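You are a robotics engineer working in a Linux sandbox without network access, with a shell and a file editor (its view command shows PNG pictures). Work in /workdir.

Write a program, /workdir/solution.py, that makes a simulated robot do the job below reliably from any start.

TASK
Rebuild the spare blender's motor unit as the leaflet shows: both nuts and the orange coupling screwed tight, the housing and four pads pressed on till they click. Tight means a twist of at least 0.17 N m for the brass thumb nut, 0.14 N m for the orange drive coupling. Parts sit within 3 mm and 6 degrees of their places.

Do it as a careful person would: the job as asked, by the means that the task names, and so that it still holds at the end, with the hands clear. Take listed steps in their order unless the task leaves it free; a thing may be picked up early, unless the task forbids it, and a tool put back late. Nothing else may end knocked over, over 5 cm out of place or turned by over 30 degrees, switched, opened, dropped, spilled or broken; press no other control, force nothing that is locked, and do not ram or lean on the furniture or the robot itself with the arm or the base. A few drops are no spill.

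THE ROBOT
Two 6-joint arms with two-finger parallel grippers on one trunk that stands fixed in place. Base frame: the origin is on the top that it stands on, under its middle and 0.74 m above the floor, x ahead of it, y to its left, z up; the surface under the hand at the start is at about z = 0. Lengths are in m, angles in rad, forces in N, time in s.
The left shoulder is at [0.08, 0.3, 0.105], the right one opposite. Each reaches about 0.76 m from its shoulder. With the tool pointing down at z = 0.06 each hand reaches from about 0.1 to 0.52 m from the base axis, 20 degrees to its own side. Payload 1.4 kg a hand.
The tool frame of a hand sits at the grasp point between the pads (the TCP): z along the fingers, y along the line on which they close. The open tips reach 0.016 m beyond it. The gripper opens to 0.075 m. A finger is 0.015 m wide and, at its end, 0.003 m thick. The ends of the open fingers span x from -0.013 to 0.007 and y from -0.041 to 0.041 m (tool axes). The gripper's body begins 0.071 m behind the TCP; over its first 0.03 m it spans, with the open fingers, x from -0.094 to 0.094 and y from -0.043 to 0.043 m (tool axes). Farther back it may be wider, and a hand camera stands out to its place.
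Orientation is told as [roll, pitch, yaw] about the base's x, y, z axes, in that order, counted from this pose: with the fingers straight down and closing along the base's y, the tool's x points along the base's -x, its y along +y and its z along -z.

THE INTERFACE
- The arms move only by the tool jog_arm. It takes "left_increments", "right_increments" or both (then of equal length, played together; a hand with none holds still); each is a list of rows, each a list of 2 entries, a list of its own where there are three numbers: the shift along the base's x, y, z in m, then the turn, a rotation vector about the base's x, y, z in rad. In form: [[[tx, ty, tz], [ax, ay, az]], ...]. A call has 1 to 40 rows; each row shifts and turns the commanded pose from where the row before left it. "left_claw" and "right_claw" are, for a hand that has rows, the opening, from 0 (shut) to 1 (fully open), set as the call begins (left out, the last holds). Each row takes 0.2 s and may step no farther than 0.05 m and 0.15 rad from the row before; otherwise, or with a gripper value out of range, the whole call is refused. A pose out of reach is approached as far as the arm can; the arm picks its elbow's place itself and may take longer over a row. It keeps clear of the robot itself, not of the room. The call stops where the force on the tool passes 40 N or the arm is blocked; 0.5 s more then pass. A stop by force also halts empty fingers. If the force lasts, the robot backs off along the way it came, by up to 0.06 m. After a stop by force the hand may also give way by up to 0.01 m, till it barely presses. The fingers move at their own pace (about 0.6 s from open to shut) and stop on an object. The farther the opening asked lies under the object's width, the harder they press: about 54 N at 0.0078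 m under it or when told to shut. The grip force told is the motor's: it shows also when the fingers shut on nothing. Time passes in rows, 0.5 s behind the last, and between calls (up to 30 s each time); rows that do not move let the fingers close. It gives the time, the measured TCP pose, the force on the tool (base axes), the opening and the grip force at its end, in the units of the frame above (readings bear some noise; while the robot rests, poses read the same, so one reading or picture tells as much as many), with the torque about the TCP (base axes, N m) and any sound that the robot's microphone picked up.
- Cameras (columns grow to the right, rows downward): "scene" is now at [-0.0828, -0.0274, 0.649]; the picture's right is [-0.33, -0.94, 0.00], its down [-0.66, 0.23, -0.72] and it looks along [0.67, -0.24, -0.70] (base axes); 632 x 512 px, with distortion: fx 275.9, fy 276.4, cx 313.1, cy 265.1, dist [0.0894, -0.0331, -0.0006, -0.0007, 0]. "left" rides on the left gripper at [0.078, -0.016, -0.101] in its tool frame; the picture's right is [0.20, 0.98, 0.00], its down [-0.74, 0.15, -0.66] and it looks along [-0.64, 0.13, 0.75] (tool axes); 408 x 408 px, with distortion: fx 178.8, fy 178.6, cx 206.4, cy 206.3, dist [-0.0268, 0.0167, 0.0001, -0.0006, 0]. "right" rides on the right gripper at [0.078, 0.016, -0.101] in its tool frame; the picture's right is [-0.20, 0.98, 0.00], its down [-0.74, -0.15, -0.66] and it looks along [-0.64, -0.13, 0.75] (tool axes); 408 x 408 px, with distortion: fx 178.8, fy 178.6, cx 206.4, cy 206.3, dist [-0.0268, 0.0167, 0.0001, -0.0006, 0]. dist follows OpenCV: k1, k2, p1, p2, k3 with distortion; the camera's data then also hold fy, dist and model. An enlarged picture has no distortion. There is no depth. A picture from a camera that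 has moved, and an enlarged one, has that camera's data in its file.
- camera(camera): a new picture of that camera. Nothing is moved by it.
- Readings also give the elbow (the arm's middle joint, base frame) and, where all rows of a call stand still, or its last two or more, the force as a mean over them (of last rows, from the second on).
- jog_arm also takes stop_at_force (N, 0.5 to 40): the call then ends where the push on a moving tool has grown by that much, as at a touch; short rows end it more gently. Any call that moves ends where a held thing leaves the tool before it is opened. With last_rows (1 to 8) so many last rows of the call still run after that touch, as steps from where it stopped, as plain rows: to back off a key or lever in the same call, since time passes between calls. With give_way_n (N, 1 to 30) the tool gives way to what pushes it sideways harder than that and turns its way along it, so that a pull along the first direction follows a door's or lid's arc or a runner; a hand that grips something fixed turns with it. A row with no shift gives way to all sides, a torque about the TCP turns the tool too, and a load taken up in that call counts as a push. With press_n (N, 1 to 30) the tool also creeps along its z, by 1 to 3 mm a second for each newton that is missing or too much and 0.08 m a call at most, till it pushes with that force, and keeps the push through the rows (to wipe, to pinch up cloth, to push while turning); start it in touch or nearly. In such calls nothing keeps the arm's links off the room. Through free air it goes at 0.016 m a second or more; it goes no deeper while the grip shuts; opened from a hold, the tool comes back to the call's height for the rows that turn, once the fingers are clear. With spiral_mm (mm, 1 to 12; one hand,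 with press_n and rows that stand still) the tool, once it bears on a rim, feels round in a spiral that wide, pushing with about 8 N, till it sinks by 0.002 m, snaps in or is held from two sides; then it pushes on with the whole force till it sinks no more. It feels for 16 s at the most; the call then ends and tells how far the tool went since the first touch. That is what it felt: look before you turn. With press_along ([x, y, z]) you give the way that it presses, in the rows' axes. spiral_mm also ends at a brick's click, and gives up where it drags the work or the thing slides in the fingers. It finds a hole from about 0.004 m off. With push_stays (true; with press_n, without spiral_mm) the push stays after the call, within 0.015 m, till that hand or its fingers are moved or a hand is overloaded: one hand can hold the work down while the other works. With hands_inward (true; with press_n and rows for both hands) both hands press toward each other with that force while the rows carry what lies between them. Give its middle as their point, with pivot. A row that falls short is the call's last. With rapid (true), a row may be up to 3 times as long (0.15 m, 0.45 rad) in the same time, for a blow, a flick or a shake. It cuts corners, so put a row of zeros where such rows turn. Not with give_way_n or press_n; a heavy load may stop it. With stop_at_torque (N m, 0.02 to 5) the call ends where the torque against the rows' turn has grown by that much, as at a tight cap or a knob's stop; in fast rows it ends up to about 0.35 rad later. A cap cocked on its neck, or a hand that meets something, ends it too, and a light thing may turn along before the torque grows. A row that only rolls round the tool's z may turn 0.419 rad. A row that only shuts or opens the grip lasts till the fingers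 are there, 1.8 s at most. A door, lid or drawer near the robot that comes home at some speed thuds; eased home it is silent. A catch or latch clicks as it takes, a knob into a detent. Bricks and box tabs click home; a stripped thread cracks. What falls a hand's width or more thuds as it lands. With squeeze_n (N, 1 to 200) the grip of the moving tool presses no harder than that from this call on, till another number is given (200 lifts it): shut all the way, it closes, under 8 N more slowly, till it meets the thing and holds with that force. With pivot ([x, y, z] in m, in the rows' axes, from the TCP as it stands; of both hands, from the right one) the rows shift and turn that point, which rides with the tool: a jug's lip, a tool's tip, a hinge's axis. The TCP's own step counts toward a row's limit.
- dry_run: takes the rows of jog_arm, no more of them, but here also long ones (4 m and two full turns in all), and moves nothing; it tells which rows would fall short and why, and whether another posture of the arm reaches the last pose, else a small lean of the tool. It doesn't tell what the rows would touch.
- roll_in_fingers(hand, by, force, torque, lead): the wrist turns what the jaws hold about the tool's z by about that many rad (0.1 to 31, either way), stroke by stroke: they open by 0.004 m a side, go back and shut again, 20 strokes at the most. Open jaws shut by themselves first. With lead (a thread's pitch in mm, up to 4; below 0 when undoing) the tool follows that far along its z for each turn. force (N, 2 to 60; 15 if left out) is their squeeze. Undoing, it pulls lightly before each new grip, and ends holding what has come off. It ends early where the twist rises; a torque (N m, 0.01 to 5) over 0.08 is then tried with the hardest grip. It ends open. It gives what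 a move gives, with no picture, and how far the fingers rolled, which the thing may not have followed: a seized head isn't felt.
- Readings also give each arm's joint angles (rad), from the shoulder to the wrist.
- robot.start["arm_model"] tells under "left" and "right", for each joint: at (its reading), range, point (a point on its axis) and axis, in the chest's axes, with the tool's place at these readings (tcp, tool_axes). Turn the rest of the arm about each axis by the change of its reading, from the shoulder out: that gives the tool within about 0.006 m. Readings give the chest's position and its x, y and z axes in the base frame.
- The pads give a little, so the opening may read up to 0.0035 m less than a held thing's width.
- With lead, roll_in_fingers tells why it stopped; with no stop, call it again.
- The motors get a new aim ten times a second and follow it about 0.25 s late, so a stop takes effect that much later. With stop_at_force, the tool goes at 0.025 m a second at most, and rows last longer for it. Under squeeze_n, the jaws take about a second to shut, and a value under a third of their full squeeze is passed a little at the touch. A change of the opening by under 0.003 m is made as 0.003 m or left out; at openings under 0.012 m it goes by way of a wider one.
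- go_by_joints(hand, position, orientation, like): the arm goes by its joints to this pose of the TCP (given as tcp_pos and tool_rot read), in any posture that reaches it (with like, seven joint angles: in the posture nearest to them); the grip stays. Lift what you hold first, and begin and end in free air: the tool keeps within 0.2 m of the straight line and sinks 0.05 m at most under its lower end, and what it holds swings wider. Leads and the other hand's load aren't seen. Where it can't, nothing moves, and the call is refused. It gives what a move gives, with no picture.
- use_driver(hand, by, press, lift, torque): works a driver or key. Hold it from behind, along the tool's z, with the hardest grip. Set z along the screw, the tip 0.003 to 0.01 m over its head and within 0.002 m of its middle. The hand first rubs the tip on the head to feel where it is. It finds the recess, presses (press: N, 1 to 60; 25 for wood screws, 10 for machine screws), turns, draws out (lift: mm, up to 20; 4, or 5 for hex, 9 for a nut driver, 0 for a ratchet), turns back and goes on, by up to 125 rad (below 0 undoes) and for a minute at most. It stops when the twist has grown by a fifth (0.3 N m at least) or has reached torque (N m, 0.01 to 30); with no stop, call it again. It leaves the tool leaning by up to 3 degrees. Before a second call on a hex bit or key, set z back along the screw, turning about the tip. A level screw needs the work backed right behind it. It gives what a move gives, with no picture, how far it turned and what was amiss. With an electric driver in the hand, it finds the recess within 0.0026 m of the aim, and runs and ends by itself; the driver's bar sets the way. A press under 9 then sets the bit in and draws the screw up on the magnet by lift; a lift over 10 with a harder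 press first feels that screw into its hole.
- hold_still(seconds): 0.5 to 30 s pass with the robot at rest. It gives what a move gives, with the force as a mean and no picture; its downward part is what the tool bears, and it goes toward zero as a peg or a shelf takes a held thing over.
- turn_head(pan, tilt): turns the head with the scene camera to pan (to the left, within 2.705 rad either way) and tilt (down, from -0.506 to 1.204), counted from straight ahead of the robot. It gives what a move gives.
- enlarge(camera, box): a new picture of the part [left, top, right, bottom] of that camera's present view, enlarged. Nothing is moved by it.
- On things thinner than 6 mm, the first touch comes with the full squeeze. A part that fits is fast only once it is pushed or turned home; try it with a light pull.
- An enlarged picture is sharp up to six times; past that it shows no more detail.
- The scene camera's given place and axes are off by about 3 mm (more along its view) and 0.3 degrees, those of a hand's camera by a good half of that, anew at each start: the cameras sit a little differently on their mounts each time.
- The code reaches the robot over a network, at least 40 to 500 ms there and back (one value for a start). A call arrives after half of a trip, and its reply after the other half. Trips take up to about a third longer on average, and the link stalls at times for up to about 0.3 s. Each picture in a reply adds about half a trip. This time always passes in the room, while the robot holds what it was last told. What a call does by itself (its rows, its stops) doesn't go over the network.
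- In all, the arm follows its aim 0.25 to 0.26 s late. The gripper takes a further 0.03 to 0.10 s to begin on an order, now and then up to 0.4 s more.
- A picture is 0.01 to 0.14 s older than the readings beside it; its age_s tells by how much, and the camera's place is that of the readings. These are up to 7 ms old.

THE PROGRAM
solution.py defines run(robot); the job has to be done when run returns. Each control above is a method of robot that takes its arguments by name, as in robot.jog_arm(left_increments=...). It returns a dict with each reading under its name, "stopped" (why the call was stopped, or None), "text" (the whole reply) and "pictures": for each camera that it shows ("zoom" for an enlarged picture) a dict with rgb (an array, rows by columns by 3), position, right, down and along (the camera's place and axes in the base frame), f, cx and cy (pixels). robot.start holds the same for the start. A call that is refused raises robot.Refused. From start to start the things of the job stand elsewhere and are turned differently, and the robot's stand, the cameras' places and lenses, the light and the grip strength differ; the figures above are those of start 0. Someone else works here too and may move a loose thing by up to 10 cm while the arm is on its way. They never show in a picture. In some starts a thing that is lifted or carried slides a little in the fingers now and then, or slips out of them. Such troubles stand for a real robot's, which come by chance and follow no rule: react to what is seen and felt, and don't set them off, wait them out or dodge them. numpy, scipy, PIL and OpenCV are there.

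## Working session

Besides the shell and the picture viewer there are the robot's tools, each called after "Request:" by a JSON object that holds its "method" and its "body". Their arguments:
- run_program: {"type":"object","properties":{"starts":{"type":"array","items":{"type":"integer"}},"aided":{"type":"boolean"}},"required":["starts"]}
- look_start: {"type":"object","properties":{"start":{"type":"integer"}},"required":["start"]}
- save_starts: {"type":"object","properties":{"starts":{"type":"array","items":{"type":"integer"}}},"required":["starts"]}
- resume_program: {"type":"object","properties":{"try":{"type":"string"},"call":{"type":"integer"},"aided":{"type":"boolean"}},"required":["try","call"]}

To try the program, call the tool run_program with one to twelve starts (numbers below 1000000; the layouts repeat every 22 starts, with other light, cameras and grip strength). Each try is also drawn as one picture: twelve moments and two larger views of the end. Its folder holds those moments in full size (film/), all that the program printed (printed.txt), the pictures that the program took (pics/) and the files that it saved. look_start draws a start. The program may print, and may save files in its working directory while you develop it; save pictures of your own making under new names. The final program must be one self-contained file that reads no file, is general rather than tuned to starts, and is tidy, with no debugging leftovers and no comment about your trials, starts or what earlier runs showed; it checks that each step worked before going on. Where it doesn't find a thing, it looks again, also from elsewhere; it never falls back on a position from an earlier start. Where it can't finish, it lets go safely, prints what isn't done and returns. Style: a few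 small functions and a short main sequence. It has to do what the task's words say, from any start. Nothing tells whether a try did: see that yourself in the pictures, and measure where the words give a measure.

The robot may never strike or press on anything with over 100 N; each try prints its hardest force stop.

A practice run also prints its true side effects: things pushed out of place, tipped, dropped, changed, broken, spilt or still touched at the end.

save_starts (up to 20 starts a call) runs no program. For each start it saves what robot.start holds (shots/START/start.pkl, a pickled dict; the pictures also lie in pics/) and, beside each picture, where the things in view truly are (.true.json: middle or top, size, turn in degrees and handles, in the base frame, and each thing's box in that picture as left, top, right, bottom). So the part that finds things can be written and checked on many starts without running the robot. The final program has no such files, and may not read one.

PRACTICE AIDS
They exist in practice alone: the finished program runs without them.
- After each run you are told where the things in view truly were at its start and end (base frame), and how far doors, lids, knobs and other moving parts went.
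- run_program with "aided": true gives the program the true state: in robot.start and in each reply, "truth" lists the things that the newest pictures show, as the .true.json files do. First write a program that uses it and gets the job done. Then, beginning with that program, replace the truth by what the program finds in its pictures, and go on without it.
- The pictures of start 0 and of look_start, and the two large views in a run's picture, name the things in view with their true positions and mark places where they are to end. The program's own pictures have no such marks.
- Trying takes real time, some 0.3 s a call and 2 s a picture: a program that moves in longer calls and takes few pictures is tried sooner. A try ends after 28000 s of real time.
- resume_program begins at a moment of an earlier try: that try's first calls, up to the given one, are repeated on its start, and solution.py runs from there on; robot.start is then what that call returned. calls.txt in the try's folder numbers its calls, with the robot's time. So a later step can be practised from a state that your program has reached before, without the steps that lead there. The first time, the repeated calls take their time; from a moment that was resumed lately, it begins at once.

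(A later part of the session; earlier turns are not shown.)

```bash
cd /workdir && cat src/c_parts.py src/c_search.py
```

```text
from b_vision import *  # dev


# ---------------------------------------------------------------- the parts

class Part:
    """A kind of part. Its frame is at the middle of its foot; the switch's side of the unit is -x.

    colour: that of the first solid's top, as in tint().
    grip: the width between the fingers, the height of their tips over the foot, the top of what they hold.
    seats: (x, y, z, entry) in the chassis's frame, where entry is the foot's height as it meets its guide.
    period: the turn after which it looks the same, 0 if it is round.
    across: the heading of the hand that it has to be gripped with, if any.
    """

    def __init__(self, name, shape, colour, grip, seats, period=0.0, squeeze=25, across=None):
        self.name, self.shape, self.colour = name, shape, np.array(colour, np.float32)
        self.period, self.squeeze, self.across = period, squeeze, across
        self.width, self.tips, self.top = np.array(grip) * MM
        self.seats = [(pose(np.array(s[:3]) * MM), (s[3] - s[2]) * MM) for s in seats]
        self.surface = np.vstack([s.surface for s in shape])
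        self.radius, self.height = norm(self.surface[:, :2], axis=1).max(), self.surface[:, 2].max()
        self.envelope, self.middle = hull(self.surface), np.array([0, 0, self.height / 2])
        self.size = norm(self.surface - self.middle, axis=1).max()


def tube(r, bore, height):
    return [Solid(0, 0, 0, height, r, shows="tbs"), hole(0, 0, height, bore), hole(0, 0, 0, bore)]


CORNERS = [(1, 1), (-1, -1), (1, -1), (-1, 1)]
PINS = [(22 * a, 46 * b, 88 if a == b else 80.3) for a, b in CORNERS]
PEGS = [(44 * a, 44 * b) for a, b in CORNERS]
PEG = [Solid(0, 0, 0.3, 6.6, 3.6, shows="bs"), hole(0, 0, 7.6, 2.6)]

CHASSIS = Part("chassis", [
    Solid(0, 0, 4.6, 14.7, 29.7, (78.5, 78.5), shows="tbs"),
    Solid(52.3, 0, 14.7, 25.4, 14), hole(52.3, 0, 25.4, 11.2),
    *[Solid(-66.3, y, 14.7, 30.1, 2.6) for y in (17, -17)],
    *[Solid(x, y, 14.7, 59.3, 7.5, flare=1.6) for x, y, _ in PINS],
    *[Solid(x, y, 59.3, top, 3 if top > 85 else 2.7) for x, y, top in PINS],
], (0, 0.04, -1.05), grip=(0, 0, 0), seats=[(0, 0, 0, 0)], period=2 * np.pi)
CAPACITOR = Part("capacitor", [Solid(0, 0, 0, 41.3, 11, shows="tbs"), hole(0, 0, 42, 7.95)],
                 (0.2, -1.3, -0.2), grip=(22, 26, 41), seats=[(52.3, 0, 14.5, 25.4)])
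SWITCH = Part("switch", [
    Solid(0, 0, 0, 42, 0, (9, 25), shows="tbs"), *[hole(0, y, z, 3.5) for y in (17.15, -17.15) for z in (0, 42)],
    Solid(-13.5, 0, 7, 27, 0, (4.4, 10), shows=""),
    Mark(*[(-18, 11.3 * np.cos(a), 17.2 + 11.3 * np.sin(a)) for a in np.linspace(0, 2 * np.pi, 17)]),
], (0, 0, -1.45), grip=(18, 32, 42), seats=[(-66.3, 0, 14.5, 30.1)], period=2 * np.pi, across=np.pi / 2)
MOUNT = Part("mount", tube(8.87, 3.44, 10), (0.95, -0.27, -1.15), grip=(18, 2.5, 10),
             seats=[(x, y, 59.1, top) for x, y, top in PINS], squeeze=12)
MOTOR = Part("motor", [
    Solid(0, 0, 51.8, 55, 0, (32, 56), shows="tbs"), Solid(0, 0, 0, 51.8, 6, (28, 28), shows=""),
    Solid(0, 0, 55, 74.8, 14.85), Solid(0, 0, 74.8, 128, 3.85), *[hole(x, y, 55, 3.65) for x, y, _ in PINS],
], (0.06, -0.09, -0.8), grip=(29.7, 58, 75), seats=[(0, 0, 17.6, 36.2)], period=np.pi, squeeze=54)
NUT = Part("nut", [
    Solid(0, 0, 13.4, 14, 11, shows="t"), Solid(0, 0, 3.9, 13.4, 11.45, shows="bs"), hole(0, 0, 14, 3.35),
    Solid(0, 0, 0, 3.9, 6.6, shows="b"), hole(0, 0, 0, 3.35),
], (0.3, -1.35, -0.9), grip=(22.8, 4, 14), seats=[(x, y, 72.2, top) for x, y, top in PINS[:2]])
FAN = Part("fan", [
    Solid(0, 0, 0, 2, 29, shows="t"), Solid(0, 0, 2, 18.5, 10), hole(0, 0, 18.5, 4.4), hole(0, 0, 0, 4.4),
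], (-0.65, 0.46, -1.15), grip=(20, 10, 18.5), seats=[(0, 0, 92.3, 145.6)])
HOUSING = Part("housing", [
    Solid(0, 0, 99.3, 103.8, 27, (66.6, 66.6), shows="t"), Solid(0, 0, 2.3, 99.3, 21.8, (67.1, 67.1), 7.9, "tbs"),
    Solid(0, 0, 103.8, 118.5, 21), hole(0, 0, 118.5, 5.8), *[Solid(x, y, 103.8, 111.5, 3.5) for x, y in PEGS],
    Mark((-75, -26, 2.3), (-71.6, -26, 44.2), (-71.6, 26, 44.2), (-75, 26, 2.3)),
], (0.04, -0.02, -1.45), grip=(42, 106, 118), seats=[(0, 0, 14, 55)], period=2 * np.pi, squeeze=54)
RING = Part("ring", tube(29, 21.6, 11.5), (0.04, -0.08, 0.1), grip=(58, 2.5, 11.5), seats=[(0, 0, 118, 132.5)])
WASHER = Part("washer", tube(14, 4.3, 3.8), (-0.76, -0.56, -0.5), grip=(28, -2.2, 4), seats=[(0, 0, 132.5, 146)])
COUPLING = Part("coupling", [
    Solid(0, 0, 0, 12, 15.4, shows="t"), Solid(0, 0, 0, 11, 16, shows="bs"), hole(0, 0, 12, 4.25),
    Solid(0, 0, 12, 18, 0.5, shows=""), hole(0, 0, 0, 4.25),
], (0.7, -1.2, -0.8), grip=(32, 3, 12), seats=[(0, 0, 136.3, 146)])
PAD = Part("pad", [Solid(0, 0, 0, 13.2, 9, shows="tbs"), Solid(0, 0, 0, 8.1, 9.2, shows="t"), hole(0, 0, 0, 4)],
           (-0.02, 0.04, -0.26), grip=(18, 4, 14), seats=[(x, y, 118.5, 125.5) for x, y in PEGS], squeeze=12)
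PARTS = [CHASSIS, CAPACITOR, SWITCH, MOUNT, MOTOR, NUT, FAN, HOUSING, RING, WASHER, COUPLING, PAD]
REVERSIBLE = [MOUNT, RING, WASHER]  # both ends are alike


class Thing:
    """One part and where it is. z is the height of what it stands on; of one that has fallen, that is not known."""

    def __init__(self, part, T, fallen=False):
        self.part, self.T, self.z, self.width = part, T, None if fallen else T[2, 3], part.width
        self.seated, self.sure = part is CHASSIS, True

    def __str__(self):
        return self.part.name

    @property
    def stands(self):
        return self.T[2, 2] > np.cos(0.15)

    def surface(self):
        return apply(self.T, self.part.surface)

    def bodies(self):
        return bodies(self.part.shape, self.T)


# ---------------------------------------------------------------- the hand, in its tool frame

TIP = 0.014
FINGER = np.array([(7, 0, 14), (7, 2.5, 14), (-8, 0, 15), (-8, 2.5, 15), (8, 0, -63), (8, 24, -55),
                   (4, 25, -63), (-62, 0, -63), (-50, 24, -63)])


def box(low, high):
    return np.array(list(itertools.product(*zip(low, high))))


SIGHT = hull(np.vstack([box((14, -8, -20), (26, 8, -12)), box((70, -20, -100), (86, 20, -92))]) * MM)


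@functools.lru_cache(None)
def hand_hulls(opening):
    """The corners and planes of the two fingers, the gripper's body and its camera, at an opening in mm."""
    half = max(45, opening / 2 + 26)
    blocks = [(FINGER + (0, opening / 2, 0)) * (1, s, 1) for s in (1, -1)]
    blocks += [box((-85, -half, -190), (9, half, -64)), box((9, -38, -135), (102, 38, -88))]
    return np.vstack(blocks) * MM, [hull(b * MM) for b in blocks]


def finger_wires(opening):
    """The fingers' edges that the hand's own camera sees, at an opening in mm."""
    lines = [[(6.45, 2.85, 12.5), (6.6, 7.45, -13.5), (6.55, 22.5, -49.5)],
             [(-6.35, 0, 13.5), (-42.4, 0, -34.5)], [(6.4, 0, 13.4), (-5.3, 0, 14.4)]]
    return [Wire(*(np.array(line) + (0, opening / 2, 0)) * (1, s, 1)) for line in lines for s in (1, -1)]
from c_parts import *  # dev


# ---------------------------------------------------------------- finding things

BENCH = (0.04, -0.72), (0.6, 0.6)  # what the arms can reach
MAT = 0.008
MAT_COLOUR = np.array((-0.25, 0.06, -0.52), np.float32)
STAND = 0.008  # the washer waits on a stand


def bench_grid(cell, z):
    (x0, y0), (x1, y1) = BENCH
    return np.stack(np.meshgrid(np.arange(x0, x1, cell), np.arange(y0, y1, cell), [z], indexing="ij"), -1)[:, :, 0]


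def panorama(enlarge, rows=2, columns=5, f=1100):
    """One sharp view of the bench, pieced together from enlarged ones."""
    xs, ys = (np.linspace(a, b, n + 1) for a, b, n in zip(*BENCH, (rows, columns)))
    views = [enlarge(box((x0, y0, 0), (x1, y1, 0.02)), 0.01)
             for x0, x1 in zip(xs, xs[1:]) for y0, y1 in zip(ys, ys[1:])]
    corners = np.vstack([(np.array([(0, 0), v.rgb.shape[1::-1]]) - v.centre) * f / v.f for v in views])
    low, size = corners.min(0), np.ptp(corners, axis=0).astype(int)
    rgb = np.zeros((*size[::-1], 3), np.uint8)
    for v in sorted(views, key=lambda v: v.f):
        cv2.warpAffine(v.rgb, np.c_[np.eye(2) * f / v.f, -v.centre * f / v.f - low], tuple(size), rgb,
                       borderMode=cv2.BORDER_TRANSPARENT)
    return View({"rgb": rgb, "f": f, "cx": -low[0], "cy": -low[1]}, views[0].T, views[0].blockers)


def table_tone(view):
    pixels = view.pixels(bench_grid(0.01, 0))
    tones = view.sample(pixels)[view.inside(pixels)]
    ranked = tones[np.argsort(tones.sum(1))]
    return ranked[int(0.75 * len(ranked)):int(0.95 * len(ranked))].mean(0)


def tint(tones, white):
    """A colour against the table's: the logarithms of red / green, blue / green and green."""
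    r, g, b = np.moveaxis(2 * np.log(tones / white), -1, 0)
    return np.stack([r - g, b - g, g], -1)


def likeness(tints, colour):
    spread = np.array([1, 1, 0], np.float32) * (0.1 + 0.2 * norm(colour[:2])) + np.float32((0, 0, 0.45))
    return np.exp(-0.5 * (((tints - colour) / spread) ** 2).sum(-1))


def find_mats(view):
    """The mats that the parts lie on, each as the corners of a rectangle."""
    grid = bench_grid(0.004, MAT)
    tints = tint(view.sample(view.pixels(grid)), table_tone(view))
    mask = (norm(tints[..., :2] - MAT_COLOUR[:2], axis=-1) < 0.12).astype(np.uint8)
    mask = cv2.morphologyEx(mask, cv2.MORPH_OPEN, np.ones((3, 3)))
    outlines = cv2.findContours(mask, cv2.RETR_EXTERNAL, cv2.CHAIN_APPROX_SIMPLE)[0]
    return [np.float32(cv2.boxPoints(cv2.minAreaRect(c))[:, ::-1] * 0.004 + BENCH[0])
            for c in outlines if cv2.contourArea(c) * 0.004 ** 2 > 0.025]


def spots(view, part, z, count):
    """The poses at height z where the outline and the colour of the part's top suit the view best."""
    face, cell = part.shape[0], 0.002 if part.radius > 0.05 else 0.001
    grid = bench_grid(cell, z + face.size[3] * MM)
    (h, w), m = grid.shape[:2], int(part.radius / cell) + 2
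    tones = view.sample(view.pixels(grid))
    edges = np.pad(edge_maps(tones, 1), ((0, 0), (m, m), (m, m)))
    colour = np.pad(likeness(tint(tones, table_tone(view)), part.colour), m)
    P, D = (c[::len(c) // 40 + 1] for c in face.rims[0])
    best, yaws = np.zeros((2, h, w), np.float32)
    for yaw in np.arange(0, np.pi, 3 * cell / part.radius) if part.period else [0]:
        R = turn((0, 0, yaw))[:2].T
        outer, inner = (np.round(k * P @ R / cell).astype(int) + m for k in (1, 0.85))
        score = sum(edges[b, i:i + h, j:j + w] for b, (i, j) in zip(direction_bins(D @ R * (1, -1)), outer))
        score *= sum(colour[i:i + h, j:j + w] for i, j in inner) / len(P) ** 2
        yaws[score > best], best = yaw, np.maximum(best, score)
    for _ in range(count):
        i, j = np.unravel_index(best.argmax(), best.shape)
        if best[i, j] > 0.15:
            yield standing(*grid[i, j, :2], z, yaws[i, j]), best[i, j]
        cv2.circle(best, (int(j), int(i)), min(m, 15), 0, -1)


def sightings(view, part, ground, count):
    """Up to count places where the part stands, the likeliest first; ground gives the bench's height at a pose."""
    found = []
    for T, promise in spots(view, part, MAT, count + 2) if count else ():
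        T = view.slid(T, ground(T) + STAND * (part is WASHER))
        fits = [(T @ standing(0, 0, 0, yaw), 0) for yaw in np.arange(0, max(part.period, 0.1), np.pi / 2)]
        for _ in range(2):
            fits = [fit(view, part.shape, near, (0.01, 0.005, 0.01, 0.05), 0.004) for near, _ in fits]
        seen, score = max(fits, key=lambda f: (f[1] - 0.3) * len(view.outline(part.shape, f[0])[0]))
        note("spot", part.name, score, promise, seen[:3, 3])
        if score > 0.5 and all(norm(gap(seen, other)[:2]) > part.radius for _, other in found):
            found.append((score * promise, view.slid(upright(seen), T[2, 3])))
    return [T for _, T in sorted(found, key=lambda f: -f[0])[:count]]


# ---------------------------------------------------------------- finding what has fallen

def patches(view, part, before, known, count):
    """The points where the view shows the part's colour, unlike the view before and apart from the known things."""
    cell = 0.002
    grid, n = bench_grid(cell, MAT + min(part.radius, part.height) / 2), int(min(part.radius, 0.03) / cell)
    pixels = view.pixels(grid)
    tones = view.sample(pixels)
    score = likeness(tint(tones, table_tone(view)), part.colour) * view.inside(pixels)
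    if before:
        score *= np.clip(norm(tones - before.sample(before.pixels(grid)), axis=2) - 0.4, 0, 1)
    for thing in known:
        near = (score > 0.05) & (norm(grid - thing.T[:3, 3], axis=2) < 4 * thing.part.size + 0.03)
        score[near] *= ~hidden(grid[near], view.T[:3, 3], grown(thing.part.envelope @ inv(thing.T), 0.004))
    score = cv2.blur(score, (n, n))
    for _ in range(count):
        point = grid[np.unravel_index(score.argmax(), score.shape)]
        if score.max() > 0.15:
            yield point
        score[norm(grid - point, axis=2) < 1.3 * part.size] = 0


def attitudes(part):
    """The turns in which a part may lie, roughly."""
    for lean in np.radians((0, 65, 90) if part in REVERSIBLE else (0, 65, 90, 115, 180)):
        level = abs(np.sin(lean)) < 0.1
        for yaw in np.arange(0, part.period + 0.01 if level else 2 * np.pi, np.pi / 8):
            for spin in np.arange(0, 0.01 if level else max(part.period, 0.01), np.pi / 2):
                yield turn((0, 0, yaw)) @ turn((0, lean, 0)) @ turn((0, 0, spin))


def laid(part, R, point):
    """The pose of a part, turned by R, that lies on level ground with its middle over this point."""
    return pose((*point[:2] - (R @ part.middle)[:2], point[2] - (part.surface @ R[2]).min()), R)


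def judge(view, part, T, reach):
    """The pose near T that suits the view, and its worth: the length of edge that is found, less what is not."""
    T = fit(view, part.shape, T, (reach, 0.006, 0.2, 0.2), reach)[0]
    if part in REVERSIBLE and T[2, 2] < 0:
        T = T @ pose(2 * part.middle, turn((np.pi, 0, 0)))
    P, D = view.outline(part.shape, T)
    if len(P) < 12:
        return T, 0.0
    U, N = view.normals(P, D, T)
    targets, strength = view.edges_near(U, N, 3)
    size = view.f * part.size / norm(gap(view.T, T)[:3])
    found = np.exp(-(norm(targets - U, axis=1) / max(1.2, 0.03 * size)) ** 2) * np.minimum(strength / 0.2, 1)
    _, cells, crowds = np.unique(np.round(U / size * 8), axis=0, return_inverse=True, return_counts=True)
    return T, ((found - 0.4) / crowds[cells.ravel()]).sum()


def ways_to_lie(view, part, point, reach):
    """The likeliest poses of a part that lies anyhow near this point of the ground, each with its worth."""
    small = view.shrunk(min(1, 45 * norm(point - view.T[:3, 3]) / part.size / view.f))
    rough = sorted((judge(small, part, laid(part, R, point), reach) for R in attitudes(part)), key=lambda f: -f[1])
    found = []
    for T, worth in sorted((judge(view, part, T, 0.003) for T, _ in rough[:12]), key=lambda f: -f[1]):
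        if all(T[:3, 2] @ other[:3, 2] < 0.95 or part.period and norm(gap(T, other)[3:]) > 0.3 for other, _ in found):
            found.append((T, worth))
    return found[:4]
```

```bash
cd /workdir && cat src/d_arm.py src/e_plan.py
```

```text
from c_search import *  # dev


# ---------------------------------------------------------------- an arm

JOINTS = [0, 1, 3, 4, 5, 6]
REST = np.array([0, 0, 1, 1, 1, 0]) * np.pi / 2  # the joint angles at which AXES and LINKS are given
AXES = np.eye(3)[[2, 1, 1, 1, 0, 2]]
LINKS = np.array([(20, 0, 0), (0, 0, 264), (245, 0, 60), (0, 0, -74), (0, 0, 0), (-44, 0, -166.3)]) * MM
FRICTION = np.array([0.0045, 0.011, 0.01, 0.0055, 0.0045, 0.006])  # how far each joint trails its aim
STIFFNESS = np.array([80, 80, 80, 10, 10, 10])  # N m for each rad that a joint is off its aim
FULL_OPENING = 0.075
SPARE = 0.016  # how much wider than a part the fingers open for it


class Arm:
    """One arm. Its joint readings are off by offsets, which it learns from what its camera sees."""

    def __init__(self, robot, side, readings, sounds):
        self.robot, self.side, self.readings, self.sounds = robot, side, readings, sounds
        model = robot.start["arm_model"][side]
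        self.limits = np.array(model["range"])[JOINTS]
        self.base = np.array([*model["point"][0][:2], 0]) + robot.start["chest position"]
        mirror = np.sign(model["axis"][0][2])
        self.signs = np.array([mirror, 1, 1, 1, -mirror, -mirror])
        self.offsets, self.doubt = np.zeros(6), np.eye(6) * 0.03 ** 2
        self.mount = inv(self.forward(self.q)[0]) @ camera_pose(robot.start["pictures"][side])
        self.aim = self.q
        self.held = self.hold = self.taken_at = None

    @property
    def q(self):
        """The joint readings, made finer by the reading of the tool's place."""
        q = np.array(self.readings[self.side + "_joint angles"])[JOINTS]
        T, J = self.forward(q)
        return q + 0.7 * np.linalg.pinv(J[:3]) @ (self.readings[self.side + "_tcp_pos"] - T[:3, 3])

    @property
    def opening(self):
        return self.readings[self.side + "_grip_width"]

    @property
    def tool(self):
        return self.tool_at(self.q)

    def tool_at(self, q):
        return self.forward(q + self.offsets)[0]

    def bearing(self, point):
        return np.arctan2(point[1] - self.base[1], point[0] - self.base[0])

    def forward(self, q):
        """The tool's pose at these joint angles, and its Jacobian."""
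        R, points, axes = np.eye(3), [self.base], []
        for axis, link, angle in zip(AXES * self.signs[:, None], LINKS, q - REST):
            axes.append(R @ axis)
            R = R @ turn(axis * angle)
            points.append(points[-1] + R @ link)
        return pose(points[-1], R @ DOWN), np.c_[np.cross(axes, points[-1] - np.array(points[:-1])), axes].T

    def solve(self, T):
        """The joint readings at which the tool is truly at T, and how far they stay inside their limits."""
        wrist = T[:3, 3] - T[:3, :3] @ DOWN @ LINKS[5]
        bearing = self.bearing(wrist)
        back = turn((0, 0, -bearing))
        R = back @ T[:3, :3] @ DOWN
        pitch, lean, roll = np.arctan2(R[0, 2], R[2, 2]), np.arcsin(-R[1, 2]), np.arctan2(R[1, 0], R[1, 1])
        x, _, z = back @ (wrist - self.base) - LINKS[0] - turn((0, pitch, 0)) @ LINKS[3]
        upper, fore = norm(LINKS[1:3], axis=1)
        cosine = (x * x + z * z - upper ** 2 - fore ** 2) / (2 * upper * fore)
        bend = np.arccos(np.clip(cosine, -1, 1))
        shoulder = np.arctan2(x, z) - np.arctan2(fore * np.sin(bend), upper + fore * np.cos(bend))
        elbow = bend - np.arctan2(LINKS[2, 0], LINKS[2, 2])
        q = REST + self.signs * (bearing, shoulder, elbow, pitch - shoulder - elbow, lean, roll) - self.offsets
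        return q, min(0.9 - cosine, *(q - self.limits[:, 0]), *(self.limits[:, 1] - q))

    def learn(self, seen, known, doubt):
        """Improve the offsets from a thing seen at one pose and known, within doubt (shift, turn), at another."""
        tool, J = self.forward(self.q + self.offsets)
        J[:3] += np.cross(J[3:].T, seen[:3, 3] - tool[:3, 3]).T
        gain = self.doubt @ J.T @ inv(J @ self.doubt @ J.T + np.diag(np.square(doubt)))
        self.offsets = self.offsets + gain @ gap(seen, known)
        self.doubt = self.doubt - gain @ J @ self.doubt
        return self.tool @ inv(tool) @ seen

    # -- moving

    def call(self, control, **arguments):
        """Use a control, listening to what happens and watching that what is held stays in the fingers."""
        try:
            reply = getattr(self.robot, control)(**arguments)
        except self.robot.Refused as refusal:
            raise Trouble(f"the {self.side} arm refused a move: {refusal}") from refusal
        self.readings.update(reply)
        self.sounds += re.findall("snap|pop", " ".join(re.findall("heard:.*", reply["text"])))
        if self.held and (self.opening < self.held.width / 2 or "left the tool" in (reply["stopped"] or "")):
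            lost, self.held = self.held, None
            self.grip(lost.width + SPARE)
            raise Fall(f"the {lost} slipped out of the fingers")
        return reply

    def play(self, path, pace=0.035, spin=0.14, opening=None, origin=None, **options):
        """Jog through these joint readings, from origin or from where the arm is; tells why it stopped, if it did."""
        path = [self.q if origin is None else origin, *path]
        rows, poses = [], [self.forward(q)[0] for q in path]
        for A, B in zip(poses, poses[1:]):
            step = gap(A, B)
            n = int(max(norm(step[:3]) / pace, norm(step[3:]) / spin)) + 1
            rows += [[list(step[:3] / n), list(step[3:] / n)]] * n
        if opening is not None:
            options[self.side + "_claw"] = float(np.clip(opening / FULL_OPENING, 0, 1))
        for i in range(0, len(rows), 40):
            reply = self.call("jog_arm", **{self.side + "_increments": rows[i:i + 40]}, **options)
            if reply["stopped"]:
                break
        self.aim = self.q if reply["stopped"] else self.aim + path[-1] - path[0]
        return reply["stopped"] or ""

    def joints_for(self, T):
        q, slack = self.solve(T)
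        if slack < -0.03:
            raise Trouble(f"the {self.side} arm cannot reach {np.round(T[:3, 3], 3)}")
        return q

    def move(self, *poses, **options):
        return self.play([self.joints_for(T) for T in poses], **options)

    def glide(self, poses, **options):
        """Follow the poses closely, each joint aiming ahead by what its friction takes. Relax before the first."""
        path = np.array([self.joints_for(T) for T in poses])
        return self.play(path + FRICTION * np.tanh(np.gradient(path, axis=0) / 0.003), origin=self.aim, **options)

    def grip(self, opening, squeeze=200):
        self.play([self.q], opening=opening, squeeze_n=squeeze)

    def give(self, q):
        """How far the joints' aims have to lead for each newton of a push straight down."""
        return -self.forward(q + self.offsets)[1][2] / STIFFNESS

    def strength(self, q):
        """The hardest push down that the arm can give at these joint angles."""
        return min(35, 0.12 / -(self.forward(q + self.offsets)[1][2] @ self.give(q)))

    def push(self, least):
        """Push straight down, harder and harder till a click is heard, and ease off again."""
        self.relax()
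        q, snaps = self.aim, self.sounds.count("snap")
        for force in np.linspace(least - 8, min(least + 10, self.strength(q)), 5):
            stopped = self.play([q + self.give(q) * force] * 2, 0.008, 0.04, origin=self.aim)
            note("pushed", force, gap(self.tool_at(q), self.tool), self.readings[self.side + "_ft_force"])
            if stopped or self.sounds.count("snap") > snaps:
                break
        self.relax()

    def relax(self):
        """Make the arm aim at where it is, so that it no longer pushes or springs on when it comes free."""
        aim, now = self.q, [self.readings[f"{self.side}_{name}"] for name in ("tcp_pos", "tool_rot", "joint angles")]
        self.call("go_by_joints", hand=self.side, position=list(now[0]), orientation=list(now[1]), like=list(now[2]))
        self.aim = aim

    def line_up(self, T, within, tries=6):
        """Bring the tool to T from above, again and again till the joints' friction leaves it close enough."""
        q = self.joints_for(T)
        back = np.sign(self.solve(raised(T, 0.005))[0] - q) * (0, 0.03, 0.03, 0.02, 0, 0) + (0.02, 0, 0, 0, 0.02, 0.02)
        for attempt in range(tries):
            self.play([q + back * share for share in (1, 1, 0.5, 0.25, 0.125, 0)])
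            miss = gap(self.tool, T)
            if norm(miss[:2]) < within * (1 + 0.15 * attempt) and abs(miss[2]) < 0.0015:
                break
        note("line_up", attempt, miss)

    # -- seeing

    def bodies(self):
        return [planes @ inv(self.tool) for planes in hand_hulls(round(self.opening / MM))[1]]

    def view(self, points, margin=0.01):
        """An enlarged picture from the hand's camera that holds these points."""
        wide = self.robot.start["pictures"][self.side]
        return zoom(self.robot, self.side, wide, self.tool @ self.mount, points, margin, self.bodies()[:3])

    def find_mount(self):
        """Measure where the camera sits, from the edges of the open fingers."""
        tool, wires = self.tool, finger_wires(self.opening / MM)
        view = self.view(apply(tool, box((-0.007, -0.045, -0.035), (0.007, 0.045, TIP))), 0.004)
        view.blockers = []
        T, score = fit(view, wires, tool, (0.003, 0.003, 0.002, 0.002), 0.004)
        if score > 0.4:
            self.mount = inv(T) @ tool @ self.mount
from d_arm import *  # dev


# ---------------------------------------------------------------- planning

HOVER = 0.014  # how far over its guide a part arrives
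AROUND = np.arange(-9, 10) * 0.2


def room(tool, opening, points, load=None):
    """The clearance between these points and the hand, with the planes of what it carries."""
    corners, planes = hand_hulls(round(opening / MM))
    local = apply(inv(tool), points)
    near = local[np.einsum("ij,ij->i", local, local) < 0.2 ** 2]
    high = apply(tool, corners[corners[:, 2] < 0])[:, 2].min() - MAT
    return min(high, clearance(near, planes + ([] if load is None else [load])))


def grasp(part, T, yaw, tilt):
    """The tool pose that holds a part which stands at T."""
    tips = part.tips + 0.006 * abs(np.sin(tilt))
    overlap = min((part.top - tips) / 2, 0.007)
    middle = pointing(T[:3, 3] + (0, 0, tips + overlap), yaw, tilt)
    return middle @ pose((0.001, 0, overlap / np.cos(tilt) - TIP))


def awkwardness(arm, tool, lift, opening, points):
    """What it costs to work at this tool pose, coming from lift higher up; infinite where the arm cannot."""
    q, slack = arm.solve(tool)
    if slack < 0.06 or (slack := min(slack, arm.solve(raised(tool, lift))[1])) < 0.04:
        return np.inf
    free = min(room(raised(tool, dz), opening, points) for dz in (0, lift / 2))
    blind = clearance(apply(inv(tool), points), [SIGHT]) < 0
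    return (0.15 * abs(q[5]) + 2 * max(0, 0.15 - slack) + 0.3 * blind
            + 40 * max(0, 0.012 - free) + 1000 * max(0, 0.001 - free))


def plan_grip(arm, part, start, goal, lift, points):
    """The cost and the tool poses (at start, at goal) of the best way to move a part; it ends coming down by lift."""
    best = (np.inf, None, None)
    nearby = [points[norm(points[:, :2] - T[:2, 3], axis=1) < 0.16] for T in (start, goal)]
    picks = yaw_of(start) + part.across + np.array([0, np.pi]) if part.across else arm.bearing(start[:3, 3]) + AROUND
    for tilt in np.arange(0, 1.05, 0.1):
        @functools.cache
        def option(at_goal, yaw):
            tool = grasp(part, goal if at_goal else start, yaw, tilt)
            return awkwardness(arm, tool, lift if at_goal else 0.04, part.width + SPARE, nearby[at_goal]), tool

        for yaw in picks if tilt < best[0] else ():
            cost, pick = option(False, yaw)
            if cost + tilt < best[0]:
                yaws = (yaw + yaw_of(goal) - yaw_of(start) + np.arange(0, 6, part.period) if part.period
                        else arm.bearing(goal[:3, 3]) + AROUND)
                more, place = min((option(True, y) for y in yaws), key=lambda o: o[0])
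                best = min(best, (cost + more + tilt, pick, place), key=lambda o: o[0])
    return best


def span(part, hold):
    """How wide a part is between the fingers when it is held like this."""
    x, y, z = apply(hold, part.surface).T
    return 2 * abs(y[(z < TIP) & (x < 0.008) & (x > 0.7 * (z - TIP) - 0.008)]).max(initial=0)


def crosswise_grips(thing):
    """The tool poses that grip a fallen thing across its axis, the fingers level with each other, and its width."""
    part, step, floor = thing.part, np.pi / (2 if thing.part.across else 12), thing.surface()[:, 2].min()
    point = apply(thing.T, np.array([0, 0, 0.003 if part is FAN else (part.tips + part.top) / 2]))
    lines = [thing.T[:3, :2] @ (np.cos(a), np.sin(a)) for a in np.arange(0, 6.2, step)]
    for x, y, z in lines:
        for tilt in np.arange(-0.9, 0.95, 0.1) if abs(z) <= min(abs(line[2]) for line in lines) + 0.05 else ():
            tool = pointing(point, np.arctan2(-x, y), tilt) @ pose((0.001, 0, 0.004 - TIP))
            tool = raised(tool, max(0, floor + 0.002 - apply(tool, FINGER[:4] * (MM, 0, MM))[:, 2].min()))
            width = span(part, inv(tool) @ thing.T)
            if 0 < width < 0.06:
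                yield tool, width


def plan_turn(arm, thing, spot, points):
    """The best way to stand a fallen thing up at the spot, or else to lay it down there: cost, pick, place, width."""
    part, best, picks = thing.part, (np.inf, None, None, None), {}
    here, there = (points[norm(points[:, :2] - p[:2], axis=1) < 0.22] for p in (thing.T[:3, 3], spot))
    for tool, width in crosswise_grips(thing):
        pick = awkwardness(arm, tool, 0.04, width + SPARE, here), tool, width
        kind = round(np.arctan2(*(thing.T[:3, 2] @ tool[:3, [0, 2]])), 1), round(width, 2)
        picks[kind] = min(pick, picks.get(kind, pick), key=lambda p: p[0])
    places = [pointing((0, 0, 0), arm.bearing(spot) + yaw, tilt)
              for yaw in (-1.6, -1.2, 1.2, 1.6) for tilt in np.arange(-1.1, 1.15, 0.1)]
    for (cost, pick, width), place in itertools.product(sorted(picks.values(), key=lambda p: p[0]), places):
        hold = inv(pick) @ thing.T
        R = (place @ hold)[:3, :3]
        lean = np.arccos(np.clip(R[2, 2], -1, 1))
        cost += lean if lean < (1.3 if part is FAN else 0.3) else 3 + 3 * abs(lean - 1.5)
        if cost < min(best[0], 8):
            place = laid(part, R, spot) @ inv(hold)
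            short = max(0, 0.006 - room(place, width, there))
            cost += 30 * short + awkwardness(arm, raised(place, short), 0.03, width + SPARE, there)
            best = min(best, (cost, pick, raised(place, short), width), key=lambda o: o[0])
    return best
```

```bash
cd /workdir && cat src/f_bench.py src/g_job.py
```

```text
from e_plan import *  # dev


# ---------------------------------------------------------------- the bench: what is where, and getting there

PARKED = np.array([0, -0.6, 1.4, 0.8, np.pi / 2, 0])  # hands up, out of the scene camera's way
MAST = Solid(-5, 0, 0, 400, 30, flare=20).surface
SHOULDER = Solid(0, 0, 0, 200, 75).surface
WORTH = 18  # the least that a true sighting of a fallen part is worth


def fences(places):
    """Points round the parts' area that keep the hands off whatever stands beside and behind it."""
    (_, y0), (x1, y1) = np.min(places, 0) / MM, np.max(places, 0) / MM
    walls = [Solid(350, y1 + 75, 0, 95, 1, (220, 30)), Solid(300, y0 - 135, 0, 400, 1, (300, 4)),
             Solid(x1 + 95, (y0 + y1) / 2, 0, 260, 1, (4, (y1 - y0) / 2))]
    return np.vstack([wall.surface for wall in walls])


class Bench:
    def __init__(self, robot):
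        self.robot, self.readings, self.sounds = robot, dict(robot.start), []
        self.arms = [Arm(robot, side, self.readings, self.sounds) for side in ("left", "right")]
        self.fixed = np.vstack([MAST] + [SHOULDER + (*arm.base[:2], 0) for arm in self.arms])
        self.things, self.mats, self.wide, self.first_view = [], [], None, None
        self.calibrated = self.upset = False

    @property
    def clicks(self):
        """How many push fits are home: each snaps as it goes in, and pops if it comes out again."""
        return self.sounds.count("snap") - self.sounds.count("pop")

    def all(self, part, seated=False):
        return [t for t in self.things if t.part is part and t.seated == seated]

    def built(self, part):
        return self.all(part, seated=True)[0]

    def ground(self, T):
        return MAT * any(cv2.pointPolygonTest(mat, tuple(T[:2, 3]), False) > 0 for mat in self.mats)

    def landing(self, view, point):
        """Where the line of sight to a point of a fallen part passes just over the unit's tops or the bench."""
        for thing in [t for t in reversed(self.things) if t.seated and t.part.radius > 0.05]:
            face = thing.part.shape[0]
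            z = thing.T[2, 3] + face.size[3] * MM
            place = view.slid(pose(point), z + 0.008)[:3, 3] - (0, 0, 0.008)
            if clearance(place[None], bodies([face], thing.T)) < 0.002:
                return place
        return np.r_[point[:2], self.ground(pose(point))]

    def obstacles(self, without=None):
        skip = [without] + [arm.held for arm in self.arms]
        return np.vstack([self.fixed] + [t.surface() for t in self.things if t not in skip])

    def put(self, thing, T):
        """Note a new pose; what is built in moves with the unit."""
        change = T @ inv(thing.T)
        for t in [t for t in self.things if t.seated] if thing.seated else [thing]:
            t.T = change @ t.T

    # -- seeing

    def scene(self, points, margin):
        """An enlarged picture from the scene camera that holds these points."""
        blockers = [b for arm in self.arms for b in arm.bodies()]
        return zoom(self.robot, "scene", self.wide, camera_pose(self.wide), points, margin, blockers)

    def park(self):
        for arm in self.arms:
            if self.things:
                self.travel(arm, PARKED, FULL_OPENING)
            else:
                arm.play(np.linspace(arm.q - (0, 0.3, 0, 0, 0, 0), PARKED, 16), opening=FULL_OPENING)
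                arm.find_mount()

    def survey(self):
        """Raise the hands, and find the unit and all the parts that are still to be built in."""
        self.park()
        self.robot.turn_head(pan=-0.1, tilt=1.0)
        self.wide = self.robot.camera(camera="scene")["pictures"]["scene"]
        view = panorama(self.scene)
        self.mats, self.first_view = self.mats or find_mats(view), self.first_view or view
        earlier = [t for t in self.things if t.sure and t.stands]
        self.things = [t for t in self.things if t.seated]
        if self.things:
            self.follow_unit(view)
        for part in PARTS:
            wanted = len(part.seats) - len(self.all(part, seated=True))
            for T in sightings(view, part, self.ground, wanted):
                self.things.append(Thing(part, T))
                if self.upset and not any(t.part is part and norm(gap(t.T, T)[:2]) < 0.006 for t in earlier):
                    self.things[-1].sure = False
        note("survey", view, self.things)
        if not self.all(CHASSIS, seated=True):
            self.things.append(Thing(CHASSIS, upright(self.search(CHASSIS).T, 0)))

    def follow_unit(self, view):
        """Find the chassis again, or the housing once that covers it."""
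        cover = (self.all(HOUSING, seated=True) or self.all(CHASSIS, seated=True))[0]
        places = [cover.T] + [T @ standing(0, 0, 0, yaw) for T, _ in spots(view, cover.part, cover.z, 2)
                              for yaw in np.arange(4) * np.pi / 2]
        T, score = max((self.locate(view, cover, (0.01, 0.003, 0.005, 0.05), 0.012, T) for T in places),
                       key=lambda f: f[1] - 0.04 * min(1, abs(gap(f[0], cover.T)[5])))
        note("unit", cover, view, T, score)
        if score > 0.45:
            self.put(cover, view.slid(upright(T), cover.z))
        view.blockers += [grown(b, 0.005) for t in self.things for b in t.bodies()]

    def locate(self, view, thing, doubt, reach, near=None):
        """Fit a thing to a view, allowing for what stands round it and for what the hands hold."""
        held = [arm.held for arm in self.arms if arm.held]
        for arm in self.arms:
            if arm.held:
                arm.held.T = arm.tool @ arm.hold
        others = [t for t in self.things if t is not thing and norm(gap(t.T, thing.T)[:2]) < 0.2]
        shape = thing.part.shape + [Shield(b @ thing.T) for t in others if t not in held for b in t.bodies()]
        carried = [b for t in others if t in held for b in t.bodies()]
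        start, fits = thing.T if near is None else near, []
        for dz in np.array([0, 0.5, -0.5, 1, -1]) * doubt[1] if doubt[1] > 0.003 else [0]:
            T, score = fit(view, shape, pose(view.T[:3, 2] * dz) @ start, doubt, reach, carried)
            fits.append(fit(view, shape, T, doubt, 0.005, carried) if reach > 0.01 else (T, score))
            if fits[-1][1] > 0.65:
                break
        return max(fits, key=lambda f: f[1])

    def look(self, arm, thing, reach, anchor=False):
        """Measure a thing with the arm's camera; if its height is known, improve the arm's offsets by it."""
        big, fallen = thing.part.radius > 0.05, thing.z is None
        view = arm.view(thing.surface(), reach)
        T, score = self.locate(view, thing, (reach, reach, 0.05 if anchor or fallen else 0.012, 0.05), reach)
        note("look", thing, view, T, score)
        if score < 0.45:
            raise Trouble(f"the {thing} is not where it was")
        if fallen:
            return self.put(thing, T)
        side, level = 0.004 if anchor else 0.008 if reach > 0.01 else 1, 0.003 if big else 1
        T = arm.learn(T, upright(thing.T, thing.z), (side, side, 0.0015, level, level, 0.006 if anchor else 1))
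        view.T = arm.tool @ arm.mount
        if not anchor:
            self.put(thing, T if big else upright(view.slid(T, thing.z)))

    def look_at_held(self, arm):
        """Measure how the held thing sits in the fingers, leaving out its sides, which they squash."""
        thing = arm.held
        view = arm.view(apply(arm.tool @ arm.hold, thing.part.surface), 0.008)
        view.blockers = [grown(b, 0.002) for b in view.blockers]
        T, score = self.locate(view, thing, (0.002, 0.002, 0.02, 0.03), 0.004)
        note("held", thing, view, T, score)
        if score < 0.25:
            raise Trouble(f"the {thing} is not in the fingers as it was")
        thing.T, arm.hold = T, inv(arm.tool) @ T
        return view

    def calibrate(self):
        """Fence the parts' area in, and learn each arm's offsets from the large part nearest to it."""
        self.fixed = np.vstack([self.fixed, fences([t.T[:2, 3] for t in self.things])])
        large = [t for t in self.things if t.part.radius > 0.05]
        for arm in self.arms:
            thing = min(large, key=lambda t: norm(t.T[:2, 3] - arm.base[:2]) + 0.1 * (t.part is not CHASSIS))
            for yaw in (0, 0.5):
                self.visit(arm, thing.T[:3, 3], yaw)
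                self.look(arm, thing, 0.035, anchor=True)
                note("offsets", arm.offsets)
        self.calibrated = True

    def close_views(self, part, point):
        """Views of this point of the ground from different sides, as far as the hands get there."""
        arms = sorted(self.arms, key=lambda arm: abs(norm(point[:2] - arm.base[:2]) - 0.33))
        for arm, yaw in itertools.product(arms, (0, 0.9, -0.9, 0.45, -0.45)):
            with contextlib.suppress(Trouble):
                self.visit(arm, point + (0, 0, part.size), yaw)
                view = arm.view(point[None] + (0, 0, part.size / 2), 1.5 * part.size + 0.02)
                view.blockers += [grown(b, 0.001) for t in self.things for b in t.bodies()]
                yield view

    def inspect(self, part, point):
        """The part as it lies near this point of the ground, judged from three sides; None if it is not there."""
        seen, turns, point, reach = [], [], np.array(point), 0.02 + part.size / 2
        for view in itertools.islice(self.close_views(part, point), 3):
            found = ways_to_lie(view, part, point, reach)
            note("lying", Thing(part, found[0][0]), view, found[0][0], found[0][1] / 100, point, reach)
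            T, worth = found[0]
            if worth > 0.7 * WORTH:
                seen, turns = seen + [(view, apply(T, part.middle))], turns + [T[:3, :3] for T, _ in found]
            if worth > WORTH:
                point[:2], reach = apply(T, part.middle)[:2], 0.012 + part.size / 4
        verdicts = [[judge(view, part, pose(middle - R @ part.middle, R), 0.006) for view, middle in seen]
                    for R in turns]
        best = max(verdicts, key=lambda fits: sum(worth for _, worth in fits), default=[])
        note("verdicts", str(sorted({(round(sum(w for _, w in v)), round(np.degrees(np.arccos(v[0][0][2, 2])))) for v in verdicts})[::-1][:5]))
        if sum(worth for _, worth in best) < WORTH * max(len(best), 2):
            return None
        return Thing(part, max(best, key=lambda f: f[1])[0], fallen=True)

    def views(self):
        """Views of the bench, each with an earlier one if there is any: the scene camera's, then the hands'."""
        self.park()
        yield panorama(self.scene), self.first_view
        for arm, reach, yaw in itertools.product(self.arms, (0.3, 0.46), (0.2, -0.4, -1)):
            with contextlib.suppress(Trouble):
                self.visit(arm, arm.base + turn((0, 0, yaw * np.sign(arm.base[1]))) @ (reach, 0, 0.03))
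                yield panorama(arm.view), None

    def search(self, part):
        """Look for a part that is not where it should be, from one place after another."""
        tried = [t.T[:3, 3] for t in self.things if t.part is part]
        known = [t for t in self.things if not (t.seated and t.part.radius > 0.05)]
        for view, before in self.views():
            view.blockers += [grown(b, 0.005) for t in self.things for b in t.bodies()]
            points = [self.landing(view, point) for point in patches(view, part, before, known, 3 if before else 1)]
            for point in [T[:3, 3] for T in sightings(view, part, self.ground, len(part.seats))] + points:
                note("candidate", part.name, point)
                if all(norm(point - other) > 0.02 for other in tried):
                    tried.append(point)
                    if thing := self.inspect(part, point):
                        return thing
        raise Trouble(f"no {part.name} is to be found")

    # -- moving

    def visit(self, arm, point, yaw=0.0):
        """Hold the hand's camera over whatever stands at a point, turned by yaw from the arm's own bearing."""
        points, yaw = self.obstacles(), yaw + arm.bearing(point)
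        near = points[len(self.fixed):]
        top = near[norm(near[:, :2] - point[:2], axis=1) < 0.06, 2].max(initial=point[2])
        for height, tilt in itertools.product((0.06, 0.09, 0.12), np.arange(0.1, 1, 0.1)):
            T = pointing((point[0] - 0.06 * np.cos(yaw), point[1] - 0.06 * np.sin(yaw), top + height), yaw, tilt)
            q, slack = arm.solve(T)
            if slack > 0.1 and room(T, arm.opening, points) > 0.012:
                return self.travel(arm, q)
        raise Trouble(f"the {arm.side} arm cannot look at {np.round(point, 3)}")

    def travel(self, arm, end, opening=None):
        """Go to these joint angles, lifting the arm as high as the things on the way need."""
        for other in self.arms:
            if other is not arm and end is not PARKED and abs(other.q - PARKED).max() > 0.1:
                self.travel(other, PARKED)
        start, points, wide = arm.q, self.obstacles(), max(arm.opening, opening or 0)
        load = arm.held and arm.held.part.envelope @ inv(arm.hold)
        line = np.linspace(start, end, int(abs(end - start).max() / 0.07) + 2)

        def free(q):
            tool = arm.tool_at(q)
            low = apply(tool @ arm.hold, arm.held.part.surface)[:, 2].min() if arm.held else tool[2, 3] - TIP
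            return min(room(tool, wide, points, load), low - MAT)

        ends = [(arm.tool_at(q)[:3, 3], free(q)) for q in (start, end)]

        def lack(q):
            wanted = min(0.025, *(0.7 * c + 0.3 * norm(arm.tool_at(q)[:3, 3] - p) for p, c in ends))
            return max(0, wanted - free(q))

        def lifted(angles):
            return line - np.outer(np.clip(line[:, 1] - PARKED[1], 0, angles), np.eye(6)[1])

        angles = np.array([0.35] if end is PARKED else [0, 0.07, 0.15, 0.25, 0.35, 0.5])
        costs = np.array([[lack(q) + 0.01 * angle for q in lifted(angle)] for angle in angles])
        lift = angles[costs.max(1).argmin()]
        if arm.held:  # what is carried stays low, and rises only over what is in its way
            apart = abs(np.subtract.outer(range(len(line)), range(len(line))))
            lift = np.maximum(0.05, (angles[costs.argmin(0)] - 0.05 * np.maximum(apart - 1, 0)).max(1))
        arm.play([*lifted(lift), end], opening=opening)
        arm.doubt += np.eye(6) * (0.006 * abs(end - start).max()) ** 2
        note("travel", arm.side, np.max(lift), max(map(lack, lifted(lift))), gap(arm.tool_at(end), arm.tool))
        if norm(gap(arm.tool, arm.tool_at(end))[:3]) > 0.03:
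            raise Trouble(f"the {arm.side} arm was stopped on its way")
from f_bench import *  # dev


# ---------------------------------------------------------------- handling parts

GUIDES = {FAN: MOTOR, RING: HOUSING, WASHER: HOUSING, COUPLING: HOUSING, PAD: HOUSING}  # else the chassis


def take(bench, arm, thing, planned):
    """Grip a thing with the tool placed on it as planned, and lift it."""
    part, on_it = thing.part, inv(thing.T) @ planned
    away, over = (np.array([0, 0, 1]), part.top - part.tips) if thing.stands else (-planned[:3, 2], 0.025)
    bench.travel(arm, arm.joints_for(pose(away * (over + 0.02)) @ planned), opening=thing.width + SPARE)
    bench.look(arm, thing, 0.025)
    arm.line_up(pose(away * (over + 0.006)) @ thing.T @ on_it, 0.003)
    bench.look(arm, thing, 0.004)
    T = thing.T @ on_it
    for _ in range(3):
        arm.move(T, pace=0.006)
        if norm(gap(arm.tool, T)[:3]) < 0.0018:
            break
    note("at grip", gap(T, arm.tool))
    arm.grip(0, part.squeeze)
    note("gripped", arm.opening, arm.readings[arm.side + "_finger_force"], gap(T, arm.tool))
    if abs(arm.opening - thing.width + 0.002) > 0.004:
        arm.grip(thing.width + SPARE)
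        raise Fall(f"the fingers did not close on the {thing}")
    arm.held, arm.hold, arm.taken_at = thing, inv(arm.tool) @ thing.T, (thing.T, T)
    arm.hold[1, 3] = 0
    arm.move(raised(arm.tool, 0.025), pace=0.01)


def let_go(arm):
    thing = arm.held
    thing.T, arm.held = arm.tool @ arm.hold, None
    arm.grip(thing.width + SPARE)
    arm.move(raised(arm.tool, thing.part.top - thing.part.tips + 0.015), pace=0.01)


def tool_for(arm, T, planned):
    """The tool pose that puts the held thing at T, turned as near to the plan as its shape allows."""
    yaw, period = yaw_of(inv(T) @ planned @ arm.hold), arm.held.part.period
    return T @ standing(0, 0, 0, yaw - (wrap(yaw, period) if period else 0)) @ inv(arm.hold)


def set_down(bench, arm, spot, planned):
    """Put the held thing down at this pose."""
    thing = arm.held
    bench.travel(arm, arm.joints_for(tool_for(arm, raised(spot, 0.02), planned)))
    arm.move(tool_for(arm, raised(spot, 0.008), planned), pace=0.006)
    arm.move(tool_for(arm, raised(spot, -0.006), planned), pace=0.004)
    note("set down", gap(spot, arm.tool @ arm.hold), arm.readings[arm.side + "_ft_force"])
    arm.relax()
    let_go(arm)
    if thing.z is not None:
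        thing.T, thing.z = upright(thing.T, spot[2, 3]), spot[2, 3]


def relay_spot(bench, thing):
    """A free, level place for the thing that both arms reach well."""
    points = bench.obstacles(thing)[::5]
    places = [standing(x, y, 0) for x in np.arange(0.12, 0.3, 0.02) for y in np.arange(-0.14, 0.15, 0.02)]

    def cost(T):
        edge = min([abs(cv2.pointPolygonTest(mat, tuple(T[:2, 3]), True)) for mat in bench.mats], default=1)
        free = min(norm(points[:, :2] - T[:2, 3], axis=1).min() - 0.11, edge - 0.045, 0)
        return max(norm(T[:2, 3] - arm.base[:2]) for arm in bench.arms) - 10 * free

    T = min(places, key=cost)
    return raised(T, bench.ground(T))


def choose_grip(bench, thing, goal, lift):
    """The arm and the tool poses for moving a thing to its goal; out of easy reach, it is passed on first."""
    points = bench.obstacles(thing)

    def best(start, end, height):
        return min(((*plan_grip(arm, thing.part, start, end, height, points), arm) for arm in bench.arms),
                   key=lambda plan: plan[0])

    cost, pick, place, arm = best(thing.T, goal, lift)
    note("plan", thing, arm.side, cost)
    if cost > 0.6 and thing.part.radius < 0.05 and thing.part is not WASHER:
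        spot = relay_spot(bench, thing)
        first, second = best(thing.T, spot, 0.03), best(spot, goal, lift)
        note("relay", spot[:3, 3], first[0], second[0])
        if first[0] + second[0] < cost - 0.25:
            _, pick, place, arm = first
            take(bench, arm, thing, pick)
            set_down(bench, arm, spot, place)
            cost, pick, place, arm = best(thing.T, goal, lift)
    if cost > 5:
        raise Trouble(f"no arm can bring the {thing} to its place")
    return arm, pick, place


def recover(bench, part):
    """Find a part that is missing, and stand it up if it has fallen over."""
    thing = bench.search(part)
    for _ in range(4):
        bench.things.append(thing)
        if thing.stands:
            return
        spot, points = relay_spot(bench, thing)[:3, 3], bench.obstacles(thing)
        cost, pick, place, thing.width, arm = min(((*plan_turn(arm, thing, spot, points), arm) for arm in bench.arms),
                                                  key=lambda plan: plan[0])
        note("turn", thing, arm.side, cost, thing.width, spot)
        if cost > 8:
            raise Trouble(f"no hand gets at the fallen {thing}")
        rest = place @ inv(pick) @ thing.T
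        note("leans", str(np.round(np.degrees(np.arccos([thing.T[2, 2], -pick[2, 2], -place[2, 2], rest[2, 2]])))))
        take(bench, arm, thing, pick)
        set_down(bench, arm, rest, place)
        bench.things.remove(thing)
        thing = bench.inspect(part, spot) or bench.search(part)
    raise Trouble(f"the {thing} does not stay upright")


def watch_housing(bench, arm):
    """Measure the held housing and the chassis with the scene camera, as the housing blinds the hand's."""
    housing, chassis, T = arm.held, bench.built(CHASSIS), arm.tool @ arm.hold
    view = bench.scene(np.vstack([apply(T, HOUSING.surface), chassis.surface()]), 0.015)
    if T[2, 3] > 0.1:
        T, score = bench.locate(view, chassis, (0.01, 0.002, 0.002, 0.02), 0.025)
        note("scene", chassis, view, T, score)
        if score < 0.4:
            raise Trouble("the chassis is not where it was")
        bench.put(chassis, upright(T))
    T, score = bench.locate(view, housing, (0.005, 0.005, 0.03, 0.03), 0.025)
    note("scene", housing, view, T, score)
    if score < 0.4:
        raise Trouble("the housing is not in the fingers as it was")
    arm.hold = inv(arm.tool) @ T
```

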